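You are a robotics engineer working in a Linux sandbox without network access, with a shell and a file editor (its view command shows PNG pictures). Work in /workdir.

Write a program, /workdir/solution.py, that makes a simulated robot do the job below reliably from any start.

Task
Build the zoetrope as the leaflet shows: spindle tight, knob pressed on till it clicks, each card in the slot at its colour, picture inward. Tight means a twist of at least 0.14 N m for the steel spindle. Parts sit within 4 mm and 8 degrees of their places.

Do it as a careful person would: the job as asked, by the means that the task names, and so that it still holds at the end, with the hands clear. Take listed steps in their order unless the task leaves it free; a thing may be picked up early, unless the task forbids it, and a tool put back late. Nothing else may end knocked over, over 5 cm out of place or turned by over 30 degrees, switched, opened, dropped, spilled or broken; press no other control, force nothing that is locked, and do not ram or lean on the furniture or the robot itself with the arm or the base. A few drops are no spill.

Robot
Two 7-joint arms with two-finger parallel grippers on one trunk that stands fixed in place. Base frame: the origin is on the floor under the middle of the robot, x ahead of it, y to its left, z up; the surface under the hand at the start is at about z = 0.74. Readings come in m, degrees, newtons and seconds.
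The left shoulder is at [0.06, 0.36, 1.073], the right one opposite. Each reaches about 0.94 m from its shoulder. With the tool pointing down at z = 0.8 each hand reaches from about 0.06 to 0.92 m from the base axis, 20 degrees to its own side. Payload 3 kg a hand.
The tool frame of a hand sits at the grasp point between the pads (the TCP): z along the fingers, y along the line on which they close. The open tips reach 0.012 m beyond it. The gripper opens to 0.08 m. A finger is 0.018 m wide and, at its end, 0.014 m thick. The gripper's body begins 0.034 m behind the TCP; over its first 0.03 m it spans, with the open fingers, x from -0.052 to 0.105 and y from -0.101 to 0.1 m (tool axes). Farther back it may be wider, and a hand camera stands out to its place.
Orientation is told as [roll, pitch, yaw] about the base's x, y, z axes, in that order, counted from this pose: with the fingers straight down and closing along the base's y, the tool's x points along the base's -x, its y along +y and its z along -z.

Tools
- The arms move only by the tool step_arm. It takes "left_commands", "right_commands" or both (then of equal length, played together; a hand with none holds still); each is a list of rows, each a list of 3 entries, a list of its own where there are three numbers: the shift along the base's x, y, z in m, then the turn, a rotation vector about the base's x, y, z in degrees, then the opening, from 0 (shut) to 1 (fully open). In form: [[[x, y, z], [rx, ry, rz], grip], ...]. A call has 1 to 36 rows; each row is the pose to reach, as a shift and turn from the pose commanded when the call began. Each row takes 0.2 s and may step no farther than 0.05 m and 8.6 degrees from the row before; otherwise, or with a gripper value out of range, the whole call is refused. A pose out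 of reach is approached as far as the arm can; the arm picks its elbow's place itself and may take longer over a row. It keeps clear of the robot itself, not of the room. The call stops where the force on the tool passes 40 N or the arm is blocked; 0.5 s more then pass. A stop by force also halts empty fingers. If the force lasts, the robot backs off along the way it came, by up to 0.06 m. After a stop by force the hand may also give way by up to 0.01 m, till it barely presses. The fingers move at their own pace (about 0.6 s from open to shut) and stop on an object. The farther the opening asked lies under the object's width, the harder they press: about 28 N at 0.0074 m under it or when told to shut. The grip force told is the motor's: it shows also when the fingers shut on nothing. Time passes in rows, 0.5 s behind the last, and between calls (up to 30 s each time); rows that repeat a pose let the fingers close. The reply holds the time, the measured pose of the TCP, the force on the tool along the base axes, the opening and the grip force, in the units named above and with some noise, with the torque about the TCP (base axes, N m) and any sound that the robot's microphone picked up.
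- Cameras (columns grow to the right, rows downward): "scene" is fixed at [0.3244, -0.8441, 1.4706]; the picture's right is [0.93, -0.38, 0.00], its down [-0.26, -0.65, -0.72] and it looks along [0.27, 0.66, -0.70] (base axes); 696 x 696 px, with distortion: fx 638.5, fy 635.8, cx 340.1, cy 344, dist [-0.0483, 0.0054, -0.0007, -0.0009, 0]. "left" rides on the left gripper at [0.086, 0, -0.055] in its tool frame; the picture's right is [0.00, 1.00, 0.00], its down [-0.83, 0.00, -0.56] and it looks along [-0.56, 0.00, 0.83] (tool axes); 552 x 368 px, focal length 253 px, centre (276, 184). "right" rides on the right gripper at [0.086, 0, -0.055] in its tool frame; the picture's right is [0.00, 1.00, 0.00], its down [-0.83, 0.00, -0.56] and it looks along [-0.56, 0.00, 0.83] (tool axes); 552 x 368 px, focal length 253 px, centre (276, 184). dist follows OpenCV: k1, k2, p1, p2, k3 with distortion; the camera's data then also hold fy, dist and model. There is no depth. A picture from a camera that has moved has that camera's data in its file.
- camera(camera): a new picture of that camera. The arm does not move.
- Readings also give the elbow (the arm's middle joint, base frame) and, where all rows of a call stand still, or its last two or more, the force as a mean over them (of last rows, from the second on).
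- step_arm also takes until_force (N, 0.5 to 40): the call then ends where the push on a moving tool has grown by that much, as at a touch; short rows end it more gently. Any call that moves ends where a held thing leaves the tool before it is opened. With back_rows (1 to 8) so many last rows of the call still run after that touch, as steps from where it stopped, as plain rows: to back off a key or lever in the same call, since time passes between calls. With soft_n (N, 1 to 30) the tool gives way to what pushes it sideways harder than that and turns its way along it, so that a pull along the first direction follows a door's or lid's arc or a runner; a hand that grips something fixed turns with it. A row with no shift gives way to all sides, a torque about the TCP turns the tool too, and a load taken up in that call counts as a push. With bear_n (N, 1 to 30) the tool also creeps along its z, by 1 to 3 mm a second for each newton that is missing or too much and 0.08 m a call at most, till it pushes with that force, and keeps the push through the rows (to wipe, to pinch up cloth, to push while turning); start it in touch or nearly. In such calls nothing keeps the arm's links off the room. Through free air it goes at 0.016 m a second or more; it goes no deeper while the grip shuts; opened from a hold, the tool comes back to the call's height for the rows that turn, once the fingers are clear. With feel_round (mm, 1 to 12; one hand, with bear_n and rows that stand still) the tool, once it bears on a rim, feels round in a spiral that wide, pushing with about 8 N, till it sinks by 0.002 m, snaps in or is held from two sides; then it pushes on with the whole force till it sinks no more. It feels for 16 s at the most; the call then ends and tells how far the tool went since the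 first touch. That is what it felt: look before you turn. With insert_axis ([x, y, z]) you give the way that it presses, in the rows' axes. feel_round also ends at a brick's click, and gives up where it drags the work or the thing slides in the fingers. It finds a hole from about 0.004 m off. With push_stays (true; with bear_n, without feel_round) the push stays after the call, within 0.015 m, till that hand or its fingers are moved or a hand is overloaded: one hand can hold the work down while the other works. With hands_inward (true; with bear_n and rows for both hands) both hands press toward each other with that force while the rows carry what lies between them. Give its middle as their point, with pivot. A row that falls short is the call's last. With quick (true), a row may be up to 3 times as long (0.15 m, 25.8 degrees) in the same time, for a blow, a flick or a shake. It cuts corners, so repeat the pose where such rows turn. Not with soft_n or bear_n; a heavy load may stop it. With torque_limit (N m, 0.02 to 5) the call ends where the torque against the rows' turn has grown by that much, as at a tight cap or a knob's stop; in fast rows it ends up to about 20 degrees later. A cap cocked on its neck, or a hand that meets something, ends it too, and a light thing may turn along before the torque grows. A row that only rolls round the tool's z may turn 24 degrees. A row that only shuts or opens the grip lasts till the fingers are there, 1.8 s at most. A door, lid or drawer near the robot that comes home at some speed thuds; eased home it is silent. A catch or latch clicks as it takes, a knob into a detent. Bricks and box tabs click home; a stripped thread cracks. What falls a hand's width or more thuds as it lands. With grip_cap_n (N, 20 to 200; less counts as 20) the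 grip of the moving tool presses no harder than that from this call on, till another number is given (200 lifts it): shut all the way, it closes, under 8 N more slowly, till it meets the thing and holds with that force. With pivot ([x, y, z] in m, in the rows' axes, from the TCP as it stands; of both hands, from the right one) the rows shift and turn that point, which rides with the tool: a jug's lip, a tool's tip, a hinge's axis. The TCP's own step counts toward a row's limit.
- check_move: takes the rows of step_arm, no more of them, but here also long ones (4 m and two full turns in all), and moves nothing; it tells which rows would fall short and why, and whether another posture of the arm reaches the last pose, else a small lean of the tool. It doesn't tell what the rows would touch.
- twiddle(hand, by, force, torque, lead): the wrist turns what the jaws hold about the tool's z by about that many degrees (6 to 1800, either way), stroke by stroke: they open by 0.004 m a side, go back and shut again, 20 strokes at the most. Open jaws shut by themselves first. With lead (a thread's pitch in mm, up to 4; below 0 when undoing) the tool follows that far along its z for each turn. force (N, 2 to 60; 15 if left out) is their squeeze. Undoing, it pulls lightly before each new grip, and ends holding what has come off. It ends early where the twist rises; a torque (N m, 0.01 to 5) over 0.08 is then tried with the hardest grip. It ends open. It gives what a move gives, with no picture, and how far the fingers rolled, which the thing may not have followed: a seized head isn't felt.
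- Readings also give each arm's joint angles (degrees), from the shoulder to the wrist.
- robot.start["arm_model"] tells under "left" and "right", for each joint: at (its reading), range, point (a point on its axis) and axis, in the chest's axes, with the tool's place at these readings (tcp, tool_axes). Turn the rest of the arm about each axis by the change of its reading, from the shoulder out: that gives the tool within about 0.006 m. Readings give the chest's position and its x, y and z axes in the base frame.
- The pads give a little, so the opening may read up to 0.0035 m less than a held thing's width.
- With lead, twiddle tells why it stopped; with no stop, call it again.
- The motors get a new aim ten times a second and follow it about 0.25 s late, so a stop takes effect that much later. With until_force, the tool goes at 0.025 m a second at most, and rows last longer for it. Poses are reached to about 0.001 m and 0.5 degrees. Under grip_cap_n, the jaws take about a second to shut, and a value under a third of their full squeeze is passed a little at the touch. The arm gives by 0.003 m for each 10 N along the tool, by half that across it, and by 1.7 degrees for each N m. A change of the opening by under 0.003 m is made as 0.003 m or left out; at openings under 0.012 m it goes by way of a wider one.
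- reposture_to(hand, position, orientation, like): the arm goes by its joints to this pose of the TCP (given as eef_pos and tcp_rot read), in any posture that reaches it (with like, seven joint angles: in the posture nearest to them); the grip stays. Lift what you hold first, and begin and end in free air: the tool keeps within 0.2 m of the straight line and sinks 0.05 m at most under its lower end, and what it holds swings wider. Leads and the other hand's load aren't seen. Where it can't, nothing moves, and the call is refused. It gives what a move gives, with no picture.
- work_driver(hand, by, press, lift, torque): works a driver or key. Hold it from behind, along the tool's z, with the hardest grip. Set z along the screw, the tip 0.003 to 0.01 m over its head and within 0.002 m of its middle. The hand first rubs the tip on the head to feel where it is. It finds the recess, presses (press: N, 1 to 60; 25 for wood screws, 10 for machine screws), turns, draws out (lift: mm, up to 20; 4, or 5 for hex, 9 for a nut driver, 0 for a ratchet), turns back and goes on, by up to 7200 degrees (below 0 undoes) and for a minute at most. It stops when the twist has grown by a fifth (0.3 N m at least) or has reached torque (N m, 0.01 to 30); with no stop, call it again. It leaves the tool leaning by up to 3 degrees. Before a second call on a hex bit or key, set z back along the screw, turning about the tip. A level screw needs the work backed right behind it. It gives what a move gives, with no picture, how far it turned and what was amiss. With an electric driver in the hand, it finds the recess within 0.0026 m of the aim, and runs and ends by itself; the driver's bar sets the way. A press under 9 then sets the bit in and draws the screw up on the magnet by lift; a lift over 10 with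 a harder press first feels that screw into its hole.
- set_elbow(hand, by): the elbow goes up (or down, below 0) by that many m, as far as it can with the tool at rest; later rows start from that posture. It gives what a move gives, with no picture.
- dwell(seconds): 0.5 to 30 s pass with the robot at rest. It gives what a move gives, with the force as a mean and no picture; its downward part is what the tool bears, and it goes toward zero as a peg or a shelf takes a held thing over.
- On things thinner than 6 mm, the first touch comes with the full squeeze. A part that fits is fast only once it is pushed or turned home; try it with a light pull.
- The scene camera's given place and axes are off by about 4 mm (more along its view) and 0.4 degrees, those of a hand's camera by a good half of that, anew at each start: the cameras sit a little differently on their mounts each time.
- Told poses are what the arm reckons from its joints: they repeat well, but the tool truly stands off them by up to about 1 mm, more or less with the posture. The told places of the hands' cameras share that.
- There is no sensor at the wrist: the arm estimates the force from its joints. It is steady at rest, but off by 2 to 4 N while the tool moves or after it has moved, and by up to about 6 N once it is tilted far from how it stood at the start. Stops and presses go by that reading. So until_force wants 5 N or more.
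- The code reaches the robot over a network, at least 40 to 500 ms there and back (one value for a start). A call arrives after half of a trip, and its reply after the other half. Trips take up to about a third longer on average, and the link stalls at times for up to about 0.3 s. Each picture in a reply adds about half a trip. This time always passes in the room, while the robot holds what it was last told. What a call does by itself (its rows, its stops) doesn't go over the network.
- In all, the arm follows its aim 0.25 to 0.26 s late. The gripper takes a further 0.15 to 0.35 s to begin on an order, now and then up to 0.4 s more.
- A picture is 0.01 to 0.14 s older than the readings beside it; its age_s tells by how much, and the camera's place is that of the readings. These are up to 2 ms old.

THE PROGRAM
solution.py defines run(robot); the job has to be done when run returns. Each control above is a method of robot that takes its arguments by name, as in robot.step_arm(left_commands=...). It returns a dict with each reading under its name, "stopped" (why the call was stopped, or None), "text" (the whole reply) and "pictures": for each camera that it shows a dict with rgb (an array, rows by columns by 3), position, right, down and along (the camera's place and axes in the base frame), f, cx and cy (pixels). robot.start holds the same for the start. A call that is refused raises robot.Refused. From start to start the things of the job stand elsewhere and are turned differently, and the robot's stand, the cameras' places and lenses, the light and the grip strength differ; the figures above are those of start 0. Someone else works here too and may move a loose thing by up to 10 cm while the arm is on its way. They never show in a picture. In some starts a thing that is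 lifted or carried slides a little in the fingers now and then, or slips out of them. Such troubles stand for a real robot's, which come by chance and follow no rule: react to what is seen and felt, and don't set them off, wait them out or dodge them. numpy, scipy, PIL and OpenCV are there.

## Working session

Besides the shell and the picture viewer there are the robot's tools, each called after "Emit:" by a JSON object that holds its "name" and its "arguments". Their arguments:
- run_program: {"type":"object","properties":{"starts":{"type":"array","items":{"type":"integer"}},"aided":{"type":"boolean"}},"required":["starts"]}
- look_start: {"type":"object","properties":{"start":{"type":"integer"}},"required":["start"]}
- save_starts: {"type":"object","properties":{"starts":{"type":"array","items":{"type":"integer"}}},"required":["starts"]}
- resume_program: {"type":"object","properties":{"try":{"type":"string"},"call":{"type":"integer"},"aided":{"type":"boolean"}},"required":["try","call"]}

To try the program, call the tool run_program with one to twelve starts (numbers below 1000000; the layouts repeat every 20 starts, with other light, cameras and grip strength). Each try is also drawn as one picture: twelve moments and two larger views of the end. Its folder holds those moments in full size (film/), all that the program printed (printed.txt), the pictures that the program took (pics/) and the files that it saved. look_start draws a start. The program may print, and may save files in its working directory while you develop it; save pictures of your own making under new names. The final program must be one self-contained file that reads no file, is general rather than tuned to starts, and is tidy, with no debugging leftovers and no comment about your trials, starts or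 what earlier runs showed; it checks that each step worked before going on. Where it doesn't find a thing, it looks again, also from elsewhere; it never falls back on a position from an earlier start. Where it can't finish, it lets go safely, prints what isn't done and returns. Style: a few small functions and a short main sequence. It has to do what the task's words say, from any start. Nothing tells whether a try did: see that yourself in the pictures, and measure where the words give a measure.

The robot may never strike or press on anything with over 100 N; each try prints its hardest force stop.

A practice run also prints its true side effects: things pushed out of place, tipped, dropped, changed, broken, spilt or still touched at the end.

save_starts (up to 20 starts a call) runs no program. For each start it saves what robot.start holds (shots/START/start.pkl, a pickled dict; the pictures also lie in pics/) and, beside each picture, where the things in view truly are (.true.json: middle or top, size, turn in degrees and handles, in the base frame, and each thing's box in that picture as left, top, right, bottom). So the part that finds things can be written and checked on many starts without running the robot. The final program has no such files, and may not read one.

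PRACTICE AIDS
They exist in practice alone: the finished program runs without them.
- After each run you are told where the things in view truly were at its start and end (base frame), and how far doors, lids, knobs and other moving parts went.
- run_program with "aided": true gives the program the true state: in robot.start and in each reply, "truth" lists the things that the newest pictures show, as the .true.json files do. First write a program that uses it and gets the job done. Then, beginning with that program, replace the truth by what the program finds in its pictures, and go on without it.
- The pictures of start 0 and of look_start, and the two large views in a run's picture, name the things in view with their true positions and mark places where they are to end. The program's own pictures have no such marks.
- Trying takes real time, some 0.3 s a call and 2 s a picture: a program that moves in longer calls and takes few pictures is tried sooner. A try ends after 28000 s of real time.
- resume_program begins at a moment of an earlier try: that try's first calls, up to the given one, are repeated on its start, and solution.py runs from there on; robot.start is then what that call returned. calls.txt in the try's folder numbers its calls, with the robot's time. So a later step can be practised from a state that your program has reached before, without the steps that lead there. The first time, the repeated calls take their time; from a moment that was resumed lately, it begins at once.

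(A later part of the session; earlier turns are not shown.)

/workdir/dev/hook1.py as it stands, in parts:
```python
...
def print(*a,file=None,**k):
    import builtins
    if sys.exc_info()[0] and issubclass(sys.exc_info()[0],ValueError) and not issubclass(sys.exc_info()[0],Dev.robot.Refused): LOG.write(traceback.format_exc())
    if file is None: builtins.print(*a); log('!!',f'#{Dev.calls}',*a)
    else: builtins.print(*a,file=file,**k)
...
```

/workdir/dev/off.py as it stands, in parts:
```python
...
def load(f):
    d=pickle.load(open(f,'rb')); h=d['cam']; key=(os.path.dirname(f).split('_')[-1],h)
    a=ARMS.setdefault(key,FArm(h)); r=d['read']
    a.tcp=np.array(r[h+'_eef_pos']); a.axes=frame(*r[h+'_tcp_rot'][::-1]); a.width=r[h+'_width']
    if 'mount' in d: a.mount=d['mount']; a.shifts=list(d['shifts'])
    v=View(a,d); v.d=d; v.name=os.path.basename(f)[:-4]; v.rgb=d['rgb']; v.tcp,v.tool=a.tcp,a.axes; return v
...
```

Emit:
{"name": "run_program", "arguments": {"starts": [1020,1021,1022,1023,1024,1025,1026,1027,1028,1029,1030,1037]}}

```text
start 1020: the program ran to its end; ended at 789 s after 444 calls; force stops 0; side effects: none; picture: runs/053_start1020/film.png
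truly, at the start (base frame, m): zoetrope foot middle [0.605, -0.019, 0.757], turned -18.0 degrees; brass bearing ring middle [0.508, -0.55, 0.745], turned 93.0 degrees; red zoetrope card middle [0.552, 0.372, 0.788], turned -90.0 degrees; orange zoetrope card middle [0.617, 0.228, 0.788], turned -90.0 degrees; yellow zoetrope card middle [0.749, 0.3, 0.788], turned -90.0 degrees; green zoetrope card middle [0.618, 0.372, 0.788], turned -90.0 degrees; teal zoetrope card middle [0.683, 0.228, 0.788], turned -90.0 degrees; blue zoetrope card middle [0.551, 0.3, 0.788], turned -90.0 degrees; purple zoetrope card middle [0.684, 0.372, 0.788], turned -90.0 degrees; pink zoetrope card middle [0.749, 0.228, 0.788], turned -90.0 degrees; brown zoetrope card middle [0.617, 0.3, 0.788], turned -90.0 degrees; grey zoetrope card middle [0.75, 0.372, 0.788], turned -90.0 degrees; white zoetrope card middle [0.551, 0.228, 0.788], turned -90.0 degrees; black zoetrope card middle [0.683, 0.3, 0.788], turned -90.0 degrees; slotted zoetrope dish middle [0.7, -0.391, 0.773], turned -143.0 degrees; steel spindle middle [0.523, -0.341, 0.786], turned -81.0 degrees
truly, at the end (base frame, m): zoetrope foot middle [0.605, -0.017, 0.757], turned -23.0 degrees; red zoetrope card middle [0.627, 0.058, 0.845], turned -16.0 degrees; orange zoetrope card middle [0.664, 0.04, 0.845], turned -46.0 degrees; yellow zoetrope card middle [0.685, 0.003, 0.845], turned -76.0 degrees; green zoetrope card middle [0.684, -0.04, 0.845], turned -106.0 degrees; teal zoetrope card middle [0.662, -0.076, 0.845], turned -136.0 degrees; blue zoetrope card middle [0.625, -0.097, 0.845], turned -166.0 degrees; purple zoetrope card middle [0.583, -0.096, 0.845], turned 164.0 degrees; pink zoetrope card middle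 [0.546, -0.074, 0.845], turned 134.0 degrees; brown zoetrope card middle [0.526, -0.037, 0.845], turned 104.0 degrees; grey zoetrope card middle [0.526, 0.006, 0.845], turned 74.0 degrees; white zoetrope card middle [0.548, 0.042, 0.845], turned 44.0 degrees; black zoetrope card middle [0.587, 0.059, 0.845], turned 14.0 degrees; slotted zoetrope dish middle [0.605, -0.017, 0.813], turned -16.0 degrees; spindle knob middle [0.605, -0.017, 0.838], turned 20.0 degrees; zoetrope parts board middle [0.644, -0.393, 0.749], turned -81.0 degrees
The zoetrope is built.

start 1021: the program ran to its end; ended at 809 s after 461 calls; force stops 0; side effects: none; picture: runs/053_start1021/film.png
truly, at the start (base frame, m): zoetrope foot middle [0.659, -0.01, 0.757], turned -41.0 degrees; brass bearing ring middle [0.525, -0.258, 0.763], turned -75.0 degrees; red zoetrope card middle [0.516, 0.434, 0.788], turned -89.0 degrees; orange zoetrope card middle [0.585, 0.291, 0.788], turned -89.0 degrees; yellow zoetrope card middle [0.715, 0.366, 0.788], turned -89.0 degrees; green zoetrope card middle [0.582, 0.435, 0.788], turned -89.0 degrees; teal zoetrope card middle [0.651, 0.293, 0.788], turned -89.0 degrees; blue zoetrope card middle [0.517, 0.362, 0.788], turned -89.0 degrees; purple zoetrope card middle [0.648, 0.437, 0.788], turned -89.0 degrees; pink zoetrope card middle [0.717, 0.294, 0.788], turned -89.0 degrees; brown zoetrope card middle [0.583, 0.363, 0.788], turned -89.0 degrees; grey zoetrope card middle [0.714, 0.438, 0.788], turned -89.0 degrees; white zoetrope card middle [0.519, 0.29, 0.788], turned -89.0 degrees; black zoetrope card middle [0.649, 0.365, 0.788], turned -89.0 degrees; slotted zoetrope dish middle [0.657, -0.335, 0.773],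 turned 0.0 degrees; steel spindle middle [0.526, -0.148, 0.751], turned -24.0 degrees
truly, at the end (base frame, m): zoetrope foot middle [0.662, -0.012, 0.757], turned -42.0 degrees; red zoetrope card middle [0.682, 0.067, 0.845], turned -14.0 degrees; orange zoetrope card middle [0.719, 0.047, 0.845], turned -44.0 degrees; yellow zoetrope card middle [0.741, 0.01, 0.845], turned -74.0 degrees; green zoetrope card middle [0.742, -0.033, 0.845], turned -104.0 degrees; teal zoetrope card middle [0.721, -0.069, 0.845], turned -134.0 degrees; blue zoetrope card middle [0.685, -0.091, 0.845], turned -164.0 degrees; purple zoetrope card middle [0.642, -0.092, 0.845], turned 166.0 degrees; pink zoetrope card middle [0.605, -0.072, 0.845], turned 136.0 degrees; brown zoetrope card middle [0.583, -0.036, 0.845], turned 106.0 degrees; grey zoetrope card middle [0.582, 0.007, 0.845], turned 76.0 degrees; white zoetrope card middle [0.607, 0.04, 0.845], turned 46.0 degrees; black zoetrope card middle [0.641, 0.062, 0.845], turned 16.0 degrees; slotted zoetrope dish middle [0.662, -0.013, 0.813], turned -14.0 degrees; spindle knob middle [0.662, -0.012, 0.838], turned -57.0 degrees; zoetrope card board middle [0.624, 0.364, 0.749], turned -89.0 degrees
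The zoetrope is built.

start 1022: the program ran to its end; ended at 833 s after 460 calls; force stops 0; side effects: none; picture: runs/053_start1022/film.png
truly, at the start (base frame, m): zoetrope foot middle [0.578, 0.03, 0.757], turned 92.0 degrees; brass bearing ring middle [0.501, -0.237, 0.763], turned 30.0 degrees; red zoetrope card middle [0.537, 0.466, 0.788], turned -99.0 degrees; orange zoetrope card middle [0.58, 0.314, 0.788], turned -99.0 degrees; yellow zoetrope card middle [0.722, 0.364, 0.788], turned -99.0 degrees; green zoetrope card middle [0.603, 0.456, 0.788], turned -99.0 degrees; teal zoetrope card middle [0.646, 0.303, 0.788], turned -99.0 degrees; blue zoetrope card middle [0.526, 0.395, 0.788], turned -99.0 degrees; purple zoetrope card middle [0.668, 0.446, 0.788], turned -99.0 degrees; pink zoetrope card middle [0.711, 0.293, 0.788], turned -99.0 degrees; brown zoetrope card middle [0.592, 0.385, 0.788], turned -99.0 degrees; grey zoetrope card middle [0.733, 0.436, 0.788], turned -99.0 degrees; white zoetrope card middle [0.515, 0.324, 0.788], turned -99.0 degrees; black zoetrope card middle [0.657, 0.375, 0.788], turned -99.0 degrees; slotted zoetrope dish middle [0.687, -0.39, 0.773], turned -18.0 degrees; steel spindle middle [0.546, -0.167, 0.758], turned 98.0 degrees
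truly, at the end (base frame, m): zoetrope foot middle [0.579, 0.029, 0.757], turned 91.0 degrees; red zoetrope card middle [0.599, 0.102, 0.845], turned -15.0 degrees; orange zoetrope card middle [0.637, 0.087, 0.845], turned -45.0 degrees; yellow zoetrope card middle [0.659, 0.05, 0.845], turned -75.0 degrees; green zoetrope card middle [0.659, 0.008, 0.845], turned -105.0 degrees; teal zoetrope card middle [0.638, -0.029, 0.845], turned -135.0 degrees; blue zoetrope card middle [0.601, -0.051, 0.845], turned -165.0 degrees; purple zoetrope card middle [0.559, -0.048, 0.845], turned 165.0 degrees; pink zoetrope card middle [0.522, -0.03, 0.845], turned 135.0 degrees; brown zoetrope card middle [0.5, 0.007, 0.845], turned 105.0 degrees; grey zoetrope card middle [0.5, 0.049, 0.845], turned 75.0 degrees; white zoetrope card middle [0.521, 0.086, 0.845], turned 45.0 degrees; black zoetrope card middle [0.559, 0.105, 0.845], turned 15.0 degrees; slotted zoetrope dish middle [0.58, 0.029, 0.813], turned -15.0 degrees; spindle knob middle [0.579, 0.029, 0.838], turned 91.0 degrees; zoetrope parts board middle [0.606, -0.318, 0.749], turned -100.0 degrees
The zoetrope is built.

start 1023: the program ran to its end; ended at 996 s after 504 calls; force stops 0; side effects: none; picture: runs/053_start1023/film.png
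truly, at the start (base frame, m): zoetrope foot middle [0.658, -0.058, 0.757], turned -113.0 degrees; brass bearing ring middle [0.527, -0.386, 0.763], turned -100.0 degrees; red zoetrope card middle [0.567, 0.307, 0.788], turned -83.0 degrees; orange zoetrope card middle [0.649, 0.172, 0.788], turned -83.0 degrees; yellow zoetrope card middle [0.772, 0.259, 0.788], turned -83.0 degrees; green zoetrope card middle [0.632, 0.315, 0.788], turned -83.0 degrees; teal zoetrope card middle [0.715, 0.179, 0.788], turned -83.0 degrees; blue zoetrope card middle [0.575, 0.235, 0.788], turned -83.0 degrees; purple zoetrope card middle [0.698, 0.322, 0.788], turned -83.0 degrees; pink zoetrope card middle [0.78, 0.187, 0.788], turned -83.0 degrees; brown zoetrope card middle [0.641, 0.243, 0.788], turned -83.0 degrees; grey zoetrope card middle [0.763, 0.33, 0.788], turned -83.0 degrees; white zoetrope card middle [0.584, 0.164, 0.788], turned -83.0 degrees; black zoetrope card middle [0.706, 0.251, 0.788], turned -83.0 degrees; slotted zoetrope dish middle [0.702, -0.289, 0.773], turned 72.0 degrees; steel spindle middle [0.53, -0.264, 0.761], turned 99.0 degrees
truly, at the end (base frame, m): zoetrope foot middle [0.624, -0.021, 0.757], turned -115.0 degrees; red zoetrope card middle [0.646, 0.055, 0.845], turned -16.0 degrees; orange zoetrope card middle [0.683, 0.036, 0.845], turned -46.0 degrees; yellow zoetrope card middle [0.704, -0.001, 0.845], turned -76.0 degrees; green zoetrope card middle [0.703, -0.043, 0.845], turned -106.0 degrees; teal zoetrope card middle [0.677, -0.075, 0.845], turned -136.0 degrees; blue zoetrope card middle [0.644, -0.101, 0.845], turned -166.0 degrees; purple zoetrope card middle [0.602, -0.1, 0.845], turned 164.0 degrees; pink zoetrope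 card middle [0.57, -0.074, 0.845], turned 134.0 degrees; brown zoetrope card middle [0.551, -0.04, 0.845], turned 104.0 degrees; grey zoetrope card middle [0.545, 0.002, 0.845], turned 74.0 degrees; white zoetrope card middle [0.567, 0.037, 0.845], turned 44.0 degrees; black zoetrope card middle [0.606, 0.054, 0.845], turned 15.0 degrees; slotted zoetrope dish middle [0.624, -0.021, 0.813], turned -16.0 degrees; spindle knob middle [0.624, -0.021, 0.838], turned -28.0 degrees; zoetrope parts board middle [0.671, -0.39, 0.749], turned -89.0 degrees
knob: the knob is no longer where it was
knob: the knob is not in its place
The zoetrope is built.

start 1024: the program ran to its end; ended at 1042 s after 529 calls; force stops 0; side effects: none; picture: runs/053_start1024/film.png
truly, at the start (base frame, m): zoetrope foot middle [0.651, -0.027, 0.757], turned -175.0 degrees; brass bearing ring middle [0.609, -0.154, 0.752], turned 171.0 degrees; red zoetrope card middle [0.506, 0.355, 0.788], turned -84.0 degrees; orange zoetrope card middle [0.587, 0.219, 0.788], turned -84.0 degrees; yellow zoetrope card middle [0.71, 0.306, 0.788], turned -84.0 degrees; green zoetrope card middle [0.571, 0.362, 0.788], turned -84.0 degrees; teal zoetrope card middle [0.653, 0.227, 0.788], turned -84.0 degrees; blue zoetrope card middle [0.514, 0.283, 0.788], turned -84.0 degrees; purple zoetrope card middle [0.637, 0.37, 0.788], turned -84.0 degrees; pink zoetrope card middle [0.719, 0.234, 0.788], turned -84.0 degrees; brown zoetrope card middle [0.579, 0.291, 0.788], turned -84.0 degrees; grey zoetrope card middle [0.702, 0.377, 0.788], turned -84.0 degrees; white zoetrope card middle [0.522, 0.212, 0.788], turned -84.0 degrees; black zoetrope card middle [0.645, 0.298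, 0.788], turned -84.0 degrees; slotted zoetrope dish middle [0.693, -0.303, 0.773], turned -106.0 degrees; steel spindle middle [0.541, -0.136, 0.758], turned 90.0 degrees
truly, at the end (base frame, m): zoetrope foot middle [0.654, -0.027, 0.757], turned -177.0 degrees; red zoetrope card middle [0.674, 0.049, 0.845], turned -15.0 degrees; orange zoetrope card middle [0.712, 0.031, 0.845], turned -45.0 degrees; yellow zoetrope card middle [0.733, -0.006, 0.845], turned -75.0 degrees; green zoetrope card middle [0.733, -0.048, 0.845], turned -105.0 degrees; teal zoetrope card middle [0.712, -0.085, 0.845], turned -135.0 degrees; blue zoetrope card middle [0.675, -0.107, 0.845], turned -165.0 degrees; purple zoetrope card middle [0.632, -0.107, 0.845], turned 165.0 degrees; pink zoetrope card middle [0.6, -0.081, 0.845], turned 135.0 degrees; brown zoetrope card middle [0.581, -0.047, 0.845], turned 105.0 degrees; grey zoetrope card middle [0.58, -0.008, 0.845], turned 75.0 degrees; white zoetrope card middle [0.598, 0.028, 0.845], turned 45.0 degrees; black zoetrope card middle [0.634, 0.048, 0.845], turned 15.0 degrees; slotted zoetrope dish middle [0.654, -0.027, 0.813], turned -15.0 degrees; spindle knob middle [0.654, -0.027, 0.838], turned -84.0 degrees; zoetrope parts board middle [0.602, -0.286, 0.749], turned -100.0 degrees
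spindle: the right arm stopped in row 6 (right hand): the held thing left the tool; the commanded pose is now the measured one
spindle: the spindle is not in its place
ring: the right arm stopped in row 4 (right hand): the held thing left the tool; the commanded pose is now the measured one
ring: the ring is not in its place
dish: the right arm stopped in row 6 (right hand): the held thing left the tool; the commanded pose is now the measured one
dish: the dish is not in its place
The zoetrope is built.

start 1025: the program ran to its end; ended at 922 s after 459 calls; force stops 0; side effects: none; picture: runs/053_start1025/film.png
truly, at the start (base frame, m): zoetrope foot middle [0.668, -0.032, 0.757], turned -171.0 degrees; brass bearing ring middle [0.702, -0.328, 0.763], turned 107.0 degrees; red zoetrope card middle [0.523, 0.33, 0.788], turned -94.0 degrees; orange zoetrope card middle [0.58, 0.182, 0.788], turned -94.0 degrees; yellow zoetrope card middle [0.716, 0.246, 0.788], turned -94.0 degrees; green zoetrope card middle [0.589, 0.326, 0.788], turned -94.0 degrees; teal zoetrope card middle [0.646, 0.178, 0.788], turned -94.0 degrees; blue zoetrope card middle [0.519, 0.258, 0.788], turned -94.0 degrees; purple zoetrope card middle [0.655, 0.322, 0.788], turned -94.0 degrees; pink zoetrope card middle [0.712, 0.174, 0.788], turned -94.0 degrees; brown zoetrope card middle [0.585, 0.254, 0.788], turned -94.0 degrees; grey zoetrope card middle [0.721, 0.318, 0.788], turned -94.0 degrees; white zoetrope card middle [0.514, 0.186, 0.788], turned -94.0 degrees; black zoetrope card middle [0.651, 0.25, 0.788], turned -94.0 degrees; slotted zoetrope dish middle [0.626, -0.459, 0.773], turned -110.0 degrees; steel spindle middle [0.55, -0.288,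 0.786], turned -119.0 degrees
truly, at the end (base frame, m): zoetrope foot middle [0.631, -0.007, 0.757], turned -174.0 degrees; red zoetrope card middle [0.651, 0.066, 0.845], turned -15.0 degrees; orange zoetrope card middle [0.689, 0.051, 0.845], turned -45.0 degrees; yellow zoetrope card middle [0.711, 0.015, 0.845], turned -75.0 degrees; green zoetrope card middle [0.711, -0.028, 0.845], turned -105.0 degrees; teal zoetrope card middle [0.69, -0.065, 0.845], turned -135.0 degrees; blue zoetrope card middle [0.654, -0.087, 0.845], turned -165.0 degrees; purple zoetrope card middle [0.611, -0.087, 0.845], turned 165.0 degrees; pink zoetrope card middle [0.574, -0.066, 0.845], turned 135.0 degrees; brown zoetrope card middle [0.552, -0.03, 0.845], turned 105.0 degrees; grey zoetrope card middle [0.552, 0.013, 0.845], turned 75.0 degrees; white zoetrope card middle [0.578, 0.046, 0.845], turned 45.0 degrees; black zoetrope card middle [0.612, 0.066, 0.845], turned 15.0 degrees; slotted zoetrope dish middle [0.632, -0.008, 0.813], turned -15.0 degrees; spindle knob middle [0.631, -0.007, 0.838], turned -177.0 degrees; zoetrope parts board middle [0.613, -0.404, 0.749], turned -119.0 degrees
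The zoetrope is built.

start 1026: the program ran to its end; ended at 926 s after 520 calls; force stops 0; side effects: none; picture: runs/053_start1026/film.png
truly, at the start (base frame, m): zoetrope foot middle [0.686, -0.081, 0.757], turned -35.0 degrees; brass bearing ring middle [0.697, -0.372, 0.763], turned 33.0 degrees; red zoetrope card middle [0.519, 0.318, 0.788], turned -81.0 degrees; orange zoetrope card middle [0.605, 0.185, 0.788], turned -81.0 degrees; yellow zoetrope card middle [0.725, 0.276, 0.788], turned -81.0 degrees; green zoetrope card middle [0.584, 0.328, 0.788], turned -81.0 degrees; teal zoetrope card middle [0.671, 0.195, 0.788], turned -81.0 degrees; blue zoetrope card middle [0.529, 0.246, 0.788], turned -81.0 degrees; purple zoetrope card middle [0.649, 0.337, 0.788], turned -81.0 degrees; pink zoetrope card middle [0.736, 0.205, 0.788], turned -81.0 degrees; brown zoetrope card middle [0.595, 0.256, 0.788], turned -81.0 degrees; grey zoetrope card middle [0.714, 0.347, 0.788], turned -81.0 degrees; white zoetrope card middle [0.54, 0.175, 0.788], turned -81.0 degrees; black zoetrope card middle [0.66, 0.266, 0.788], turned -81.0 degrees; slotted zoetrope dish middle [0.649, -0.499, 0.773], turned 67.0 degrees; steel spindle middle [0.488, -0.338, 0.786], turned -106.0 degrees
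truly, at the end (base frame, m): zoetrope foot middle [0.625, -0.019, 0.757], turned -35.0 degrees; red zoetrope card middle [0.646, 0.055, 0.845], turned -15.0 degrees; orange zoetrope card middle [0.684, 0.039, 0.845], turned -45.0 degrees; yellow zoetrope card middle [0.705, 0.001, 0.845], turned -75.0 degrees; green zoetrope card middle [0.705, -0.041, 0.845], turned -105.0 degrees; teal zoetrope card middle [0.684, -0.078, 0.845], turned -135.0 degrees; blue zoetrope card middle [0.647, -0.099, 0.845], turned -165.0 degrees; purple zoetrope card middle [0.604, -0.099, 0.845], turned 165.0 degrees; pink zoetrope card middle [0.572, -0.073, 0.845], turned 135.0 degrees; brown zoetrope card middle [0.552, -0.039, 0.845], turned 105.0 degrees; grey zoetrope card middle [0.552, 0.001, 0.845], turned 75.0 degrees; white zoetrope card middle [0.571, 0.035, 0.845], turned 45.0 degrees; black zoetrope card middle [0.606, 0.055, 0.845], turned 15.0 degrees; slotted zoetrope dish middle [0.626, -0.02, 0.813], turned -15.0 degrees; spindle knob middle [0.625, -0.019, 0.838], turned -106.0 degrees; zoetrope parts board middle [0.577, -0.436, 0.749], turned -106.0 degrees
knob: the fingers missed the knob
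knob: the knob is not in its place
The zoetrope is built.

start 1027: the program ran to its end; ended at 823 s after 476 calls; force stops 0; side effects: none; picture: runs/053_start1027/film.png
truly, at the start (base frame, m): zoetrope foot middle [0.619, -0.112, 0.757], turned -87.0 degrees; brass bearing ring middle [0.52, -0.357, 0.763], turned -127.0 degrees; red zoetrope card middle [0.511, 0.317, 0.788], turned -93.0 degrees; orange zoetrope card middle [0.569, 0.17, 0.788], turned -93.0 degrees; yellow zoetrope card middle [0.705, 0.235, 0.788], turned -93.0 degrees; green zoetrope card middle [0.577, 0.313, 0.788], turned -93.0 degrees; teal zoetrope card middle [0.635, 0.166, 0.788], turned -93.0 degrees; blue zoetrope card middle [0.507, 0.245, 0.788], turned -93.0 degrees; purple zoetrope card middle [0.642, 0.31, 0.788], turned -93.0 degrees; pink zoetrope card middle [0.701, 0.163, 0.788], turned -93.0 degrees; brown zoetrope card middle [0.573, 0.242, 0.788], turned -93.0 degrees; grey zoetrope card middle [0.708, 0.307, 0.788], turned -93.0 degrees; white zoetrope card middle [0.503, 0.173, 0.788], turned -93.0 degrees; black zoetrope card middle [0.639, 0.238, 0.788], turned -93.0 degrees; slotted zoetrope dish middle [0.721, -0.32, 0.773], turned -89.0 degrees; steel spindle middle [0.51, -0.253, 0.751], turned -28.0 degrees
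truly, at the end (base frame, m): zoetrope foot middle [0.58, -0.07, 0.757], turned -89.0 degrees; red zoetrope card middle [0.601, 0.004, 0.845], turned -16.0 degrees; orange zoetrope card middle [0.639, -0.013, 0.845], turned -46.0 degrees; yellow zoetrope card middle [0.66, -0.05, 0.845], turned -76.0 degrees; green zoetrope card middle [0.66, -0.092, 0.845], turned -106.0 degrees; teal zoetrope card middle [0.633, -0.125, 0.845], turned -136.0 degrees; blue zoetrope card middle [0.601, -0.15, 0.845], turned -166.0 degrees; purple zoetrope card middle [0.558, -0.149, 0.845], turned 164.0 degrees; pink zoetrope card middle [0.526, -0.123, 0.845], turned 134.0 degrees; brown zoetrope card middle [0.501, -0.091, 0.845], turned 104.0 degrees; grey zoetrope card middle [0.501, -0.048, 0.845], turned 74.0 degrees; white zoetrope card middle [0.523, -0.012, 0.845], turned 44.0 degrees; black zoetrope card middle [0.561, 0.009, 0.845], turned 14.0 degrees; slotted zoetrope dish middle [0.58, -0.07, 0.813], turned -16.0 degrees; spindle knob middle [0.58, -0.07, 0.838], turned -162.0 degrees; zoetrope card board middle [0.613, 0.239, 0.749], turned -93.0 degrees
The zoetrope is built.

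start 1028: the program ran to its end; ended at 930 s after 449 calls; force stops 0; side effects: none; picture: runs/053_start1028/film.png
truly, at the start (base frame, m): zoetrope foot middle [0.635, 0.064, 0.757], turned -48.0 degrees; brass bearing ring middle [0.503, -0.194, 0.763], turned -103.0 degrees; red zoetrope card middle [0.552, 0.434, 0.788], turned -100.0 degrees; orange zoetrope card middle [0.591, 0.28, 0.788], turned -100.0 degrees; yellow zoetrope card middle [0.734, 0.328, 0.788], turned -100.0 degrees; green zoetrope card middle [0.617, 0.422, 0.788], turned -100.0 degrees; teal zoetrope card middle [0.656, 0.268, 0.788], turned -100.0 degrees; blue zoetrope card middle [0.539, 0.363, 0.788], turned -100.0 degrees; purple zoetrope card middle [0.682, 0.41, 0.788], turned -100.0 degrees; pink zoetrope card middle [0.721, 0.257, 0.788], turned -100.0 degrees; brown zoetrope card middle [0.604, 0.351, 0.788], turned -100.0 degrees; grey zoetrope card middle [0.747, 0.399, 0.788], turned -100.0 degrees; white zoetrope card middle [0.526, 0.292, 0.788], turned -100.0 degrees; black zoetrope card middle [0.669, 0.339, 0.788], turned -100.0 degrees; slotted zoetrope dish middle [0.731, -0.375, 0.773], turned 32.0 degrees; steel spindle middle [0.522, -0.244, 0.786], turned -99.0 degrees
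truly, at the end (base frame, m): zoetrope foot middle [0.637, 0.065, 0.757], turned -50.0 degrees; red zoetrope card middle [0.657, 0.145, 0.845], turned -14.0 degrees; orange zoetrope card middle [0.69, 0.119, 0.845], turned -44.0 degrees; yellow zoetrope card middle [0.716, 0.087, 0.845], turned -74.0 degrees; green zoetrope card middle [0.717, 0.045, 0.845], turned -104.0 degrees; teal zoetrope card middle [0.696, 0.008, 0.845], turned -134.0 degrees; blue zoetrope card middle [0.66, -0.014, 0.845], turned -164.0 degrees; purple zoetrope card middle [0.617, -0.015, 0.845], turned 166.0 degrees; pink zoetrope card middle [0.584, 0.01, 0.845], turned 136.0 degrees; brown zoetrope card middle [0.558, 0.043, 0.845], turned 106.0 degrees; grey zoetrope card middle [0.558, 0.085, 0.845], turned 76.0 degrees; white zoetrope card middle [0.581, 0.119, 0.845], turned 46.0 degrees; black zoetrope card middle [0.615, 0.144, 0.845], turned 16.0 degrees; slotted zoetrope dish middle [0.637, 0.065, 0.813], turned -14.0 degrees; spindle knob middle [0.637, 0.065, 0.838], turned 78.0 degrees; zoetrope parts board middle [0.622, -0.33, 0.749], turned -99.0 degrees
The zoetrope is built.

start 1029: the program ran to its end; ended at 840 s after 465 calls; force stops 0; side effects: none; picture: runs/053_start1029/film.png
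truly, at the start (base frame, m): zoetrope foot middle [0.644, 0.071, 0.757], turned -85.0 degrees; brass bearing ring middle [0.721, -0.144, 0.763], turned 94.0 degrees; red zoetrope card middle [0.509, 0.435, 0.788], turned -81.0 degrees; orange zoetrope card middle [0.596, 0.303, 0.788], turned -81.0 degrees; yellow zoetrope card middle [0.716, 0.394, 0.788], turned -81.0 degrees; green zoetrope card middle [0.575, 0.445, 0.788], turned -81.0 degrees; teal zoetrope card middle [0.662, 0.313, 0.788], turned -81.0 degrees; blue zoetrope card middle [0.52, 0.364, 0.788], turned -81.0 degrees; purple zoetrope card middle [0.64, 0.455, 0.788], turned -81.0 degrees; pink zoetrope card middle [0.727, 0.323, 0.788], turned -81.0 degrees; brown zoetrope card middle [0.586, 0.374, 0.788], turned -81.0 degrees; grey zoetrope card middle [0.705, 0.465, 0.788], turned -81.0 degrees; white zoetrope card middle [0.531, 0.293, 0.788], turned -81.0 degrees; black zoetrope card middle [0.651, 0.384, 0.788], turned -81.0 degrees; slotted zoetrope dish middle [0.654, -0.259, 0.773], turned -89.0 degrees; steel spindle middle [0.521, -0.106, 0.751], turned -32.0 degrees
truly, at the end (base frame, m): zoetrope foot middle [0.644, 0.071, 0.757], turned -86.0 degrees; red zoetrope card middle [0.665, 0.145, 0.845], turned -15.0 degrees; orange zoetrope card middle [0.703, 0.129, 0.845], turned -45.0 degrees; yellow zoetrope card middle [0.724, 0.092, 0.845], turned -75.0 degrees; green zoetrope card middle [0.724, 0.049, 0.845], turned -105.0 degrees; teal zoetrope card middle [0.702, 0.013, 0.845], turned -135.0 degrees; blue zoetrope card middle [0.665, -0.009, 0.845], turned -165.0 degrees; purple zoetrope card middle [0.622, -0.008, 0.845], turned 165.0 degrees; pink zoetrope card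 middle [0.586, 0.013, 0.845], turned 135.0 degrees; brown zoetrope card middle [0.571, 0.052, 0.845], turned 105.0 degrees; grey zoetrope card middle [0.569, 0.092, 0.845], turned 75.0 degrees; white zoetrope card middle [0.591, 0.125, 0.845], turned 45.0 degrees; black zoetrope card middle [0.624, 0.151, 0.845], turned 15.0 degrees; slotted zoetrope dish middle [0.644, 0.071, 0.813], turned -15.0 degrees; spindle knob middle [0.644, 0.071, 0.838], turned -177.0 degrees; zoetrope card board middle [0.629, 0.381, 0.749], turned -81.0 degrees
The zoetrope is built.

start 1030: the program ran to its end; ended at 822 s after 482 calls; force stops 0; side effects: none; picture: runs/053_start1030/film.png
truly, at the start (base frame, m): zoetrope foot middle [0.726, 0.037, 0.757], turned 54.0 degrees; brass bearing ring middle [0.487, -0.411, 0.752], turned -90.0 degrees; red zoetrope card middle [0.602, 0.404, 0.788], turned -91.0 degrees; orange zoetrope card middle [0.665, 0.259, 0.788], turned -91.0 degrees; yellow zoetrope card middle [0.798, 0.328, 0.788], turned -91.0 degrees; green zoetrope card middle [0.668, 0.403, 0.788], turned -91.0 degrees; teal zoetrope card middle [0.731, 0.257, 0.788], turned -91.0 degrees; blue zoetrope card middle [0.6, 0.332, 0.788], turned -91.0 degrees; purple zoetrope card middle [0.734, 0.401, 0.788], turned -91.0 degrees; pink zoetrope card middle [0.797, 0.256, 0.788], turned -91.0 degrees; brown zoetrope card middle [0.666, 0.331, 0.788], turned -91.0 degrees; grey zoetrope card middle [0.8, 0.4, 0.788], turned -91.0 degrees; white zoetrope card middle [0.599, 0.26, 0.788], turned -91.0 degrees; black zoetrope card middle [0.732, 0.329, 0.788], turned -91.0 degrees; slotted zoetrope dish middle [0.662, -0.259, 0.773], turned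 89.0 degrees; steel spindle middle [0.532, -0.292, 0.786], turned -89.0 degrees
truly, at the end (base frame, m): zoetrope foot middle [0.653, 0.031, 0.757], turned 55.0 degrees; red zoetrope card middle [0.675, 0.11, 0.845], turned -16.0 degrees; orange zoetrope card middle [0.712, 0.088, 0.845], turned -46.0 degrees; yellow zoetrope card middle [0.733, 0.051, 0.845], turned -76.0 degrees; green zoetrope card middle [0.733, 0.008, 0.845], turned -106.0 degrees; teal zoetrope card middle [0.712, -0.028, 0.845], turned -136.0 degrees; blue zoetrope card middle [0.674, -0.049, 0.845], turned -166.0 degrees; purple zoetrope card middle [0.632, -0.049, 0.845], turned 164.0 degrees; pink zoetrope card middle [0.6, -0.023, 0.845], turned 134.0 degrees; brown zoetrope card middle [0.574, 0.009, 0.845], turned 104.0 degrees; grey zoetrope card middle [0.58, 0.05, 0.845], turned 74.0 degrees; white zoetrope card middle [0.596, 0.089, 0.845], turned 44.0 degrees; black zoetrope card middle [0.634, 0.106, 0.845], turned 15.0 degrees; slotted zoetrope dish middle [0.654, 0.03, 0.813], turned -16.0 degrees; spindle knob middle [0.653, 0.031, 0.838], turned 97.0 degrees; zoetrope parts board middle [0.646, -0.36, 0.749], turned -89.0 degrees
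The zoetrope is built.

start 1037: the program ran to its end; ended at 820 s after 477 calls; force stops 0; side effects: none; picture: runs/053_start1037/film.png
truly, at the start (base frame, m): zoetrope foot middle [0.672, 0.056, 0.757], turned -1.0 degrees; brass bearing ring middle [0.588, -0.419, 0.763], turned -44.0 degrees; red zoetrope card middle [0.552, 0.454, 0.788], turned -109.0 degrees; orange zoetrope card middle [0.569, 0.297, 0.788], turned -109.0 degrees; yellow zoetrope card middle [0.717, 0.323, 0.788], turned -109.0 degrees; green zoetrope card middle [0.615, 0.433, 0.788], turned -109.0 degrees; teal zoetrope card middle [0.631, 0.276, 0.788], turned -109.0 degrees; blue zoetrope card middle [0.529, 0.386, 0.788], turned -109.0 degrees; purple zoetrope card middle [0.677, 0.412, 0.788], turned -109.0 degrees; pink zoetrope card middle [0.694, 0.254, 0.788], turned -109.0 degrees; brown zoetrope card middle [0.592, 0.365, 0.788], turned -109.0 degrees; grey zoetrope card middle [0.74, 0.391, 0.788], turned -109.0 degrees; white zoetrope card middle [0.506, 0.318, 0.788], turned -109.0 degrees; black zoetrope card middle [0.654, 0.344, 0.788], turned -109.0 degrees; slotted zoetrope dish middle [0.722, -0.308, 0.773], turned -3.0 degrees; steel spindle middle [0.571, -0.166, 0.76], turned 101.0 degrees
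truly, at the end (base frame, m): zoetrope foot middle [0.643, 0.04, 0.757], turned -1.0 degrees; red zoetrope card middle [0.664, 0.119, 0.845], turned -15.0 degrees; orange zoetrope card middle [0.701, 0.098, 0.845], turned -45.0 degrees; yellow zoetrope card middle [0.722, 0.061, 0.845], turned -75.0 degrees; green zoetrope card middle [0.722, 0.019, 0.845], turned -105.0 degrees; teal zoetrope card middle [0.7, -0.018, 0.845], turned -135.0 degrees; blue zoetrope card middle [0.664, -0.04, 0.845], turned -165.0 degrees; purple zoetrope card middle [0.622, -0.04, 0.845], turned 165.0 degrees; pink zoetrope card middle [0.585, -0.018, 0.845], turned 135.0 degrees; brown zoetrope card middle [0.567, 0.02, 0.845], turned 105.0 degrees; grey zoetrope card middle [0.567, 0.06, 0.845], turned 75.0 degrees; white zoetrope card middle [0.585, 0.098, 0.845], turned 45.0 degrees; black zoetrope card middle [0.622, 0.119, 0.845], turned 15.0 degrees; slotted zoetrope dish middle [0.643, 0.04, 0.813], turned -15.0 degrees; spindle knob middle [0.643, 0.04, 0.838], turned 116.0 degrees; zoetrope card board middle [0.63, 0.352, 0.749], turned -109.0 degrees
The zoetrope is built.
```

```bash
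cd /workdir; ls runs/053_start1024 runs/053_start1024/film | head -30; cat > dev/t_a.py <<'EOF'
import glob,pickle,numpy as np,cv2
ims=[]
for d in sorted(glob.glob('runs/053_start*')):
    f=sorted(glob.glob(d+'/pics/*_left.png'))[-1]; im=cv2.imread(f); im=cv2.resize(im,(414,276)); cv2.putText(im,d[-4:],(5,20),0,.7,(0,255,255),2); ims.append(im)
cv2.imwrite('v/a.png',np.vstack([np.hstack(ims[i:i+3]) for i in range(0,12,3)]))
for d in sorted(glob.glob('runs/044_start*')):
    out=[]
    for f in sorted(glob.glob(d+'/p*.pkl'))[30:]:
        t={q['name']:q for q in pickle.load(open(f,'rb'))['truth'] or []}
        if 'steel spindle' in t and 'zoetrope foot' in t and abs(t['steel spindle']['centre'][2]-.802)<.0006:
            r=(t['steel spindle']['yaw']-t['zoetrope foot']['yaw'])%360
            if not out or abs(out[-1][1]-r)>1.5: out.append((f.split('/')[-1][:4],r))
            last=f.split('/')[-1][:14]
    print(d[-8:],out,last)
EOF
python dev/t_a.py
```

```text
runs/053_start1024:
calls.txt
film
film.png
pics
printed.txt
solution.py

runs/053_start1024/film:
00_0s.png
01_54s.png
02_81s.png
03_120s.png
04_186s.png
05_270s.png
06_335s.png
07_467s.png
08_646s.png
09_840s.png
10_932s.png
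11_1042s.png
start101 [('p037', 78.0), ('p038', 62.0)] p104_left_look
start103 [('p041', 129.0), ('p042', 112.0)] p108_left_look
start104 [('p036', 299.0), ('p037', 295.0), ('p038', 278.0)] p120_left_look
start106 [('p038', 183.0), ('p039', 178.0), ('p040', 162.0)] p110_left_unra
start107 [('p041', 113.0), ('p042', 93.0)] p070_right_pre
start109 [('p037', 355.0), ('p038', 336.0)] p104_left_look
start110 [('p038', 108.0), ('p039', 106.0), ('p040', 89.0)] p110_left_look
start113 [('p034', 122.0), ('p035', 120.0), ('p036', 104.0)] p171_left_look
start116 [('p034', 128.0), ('p035', 116.0), ('p036', 102.0)] p087_left_fit_
start117 [('p040', 87.0), ('p042', 73.0)] p160_left_look
start118 [('p041', 280.0), ('p043', 263.0)] p111_left_look
start119 [('p034', 86.0), ('p035', 81.0), ('p036', 66.0)] p054_left_over
```

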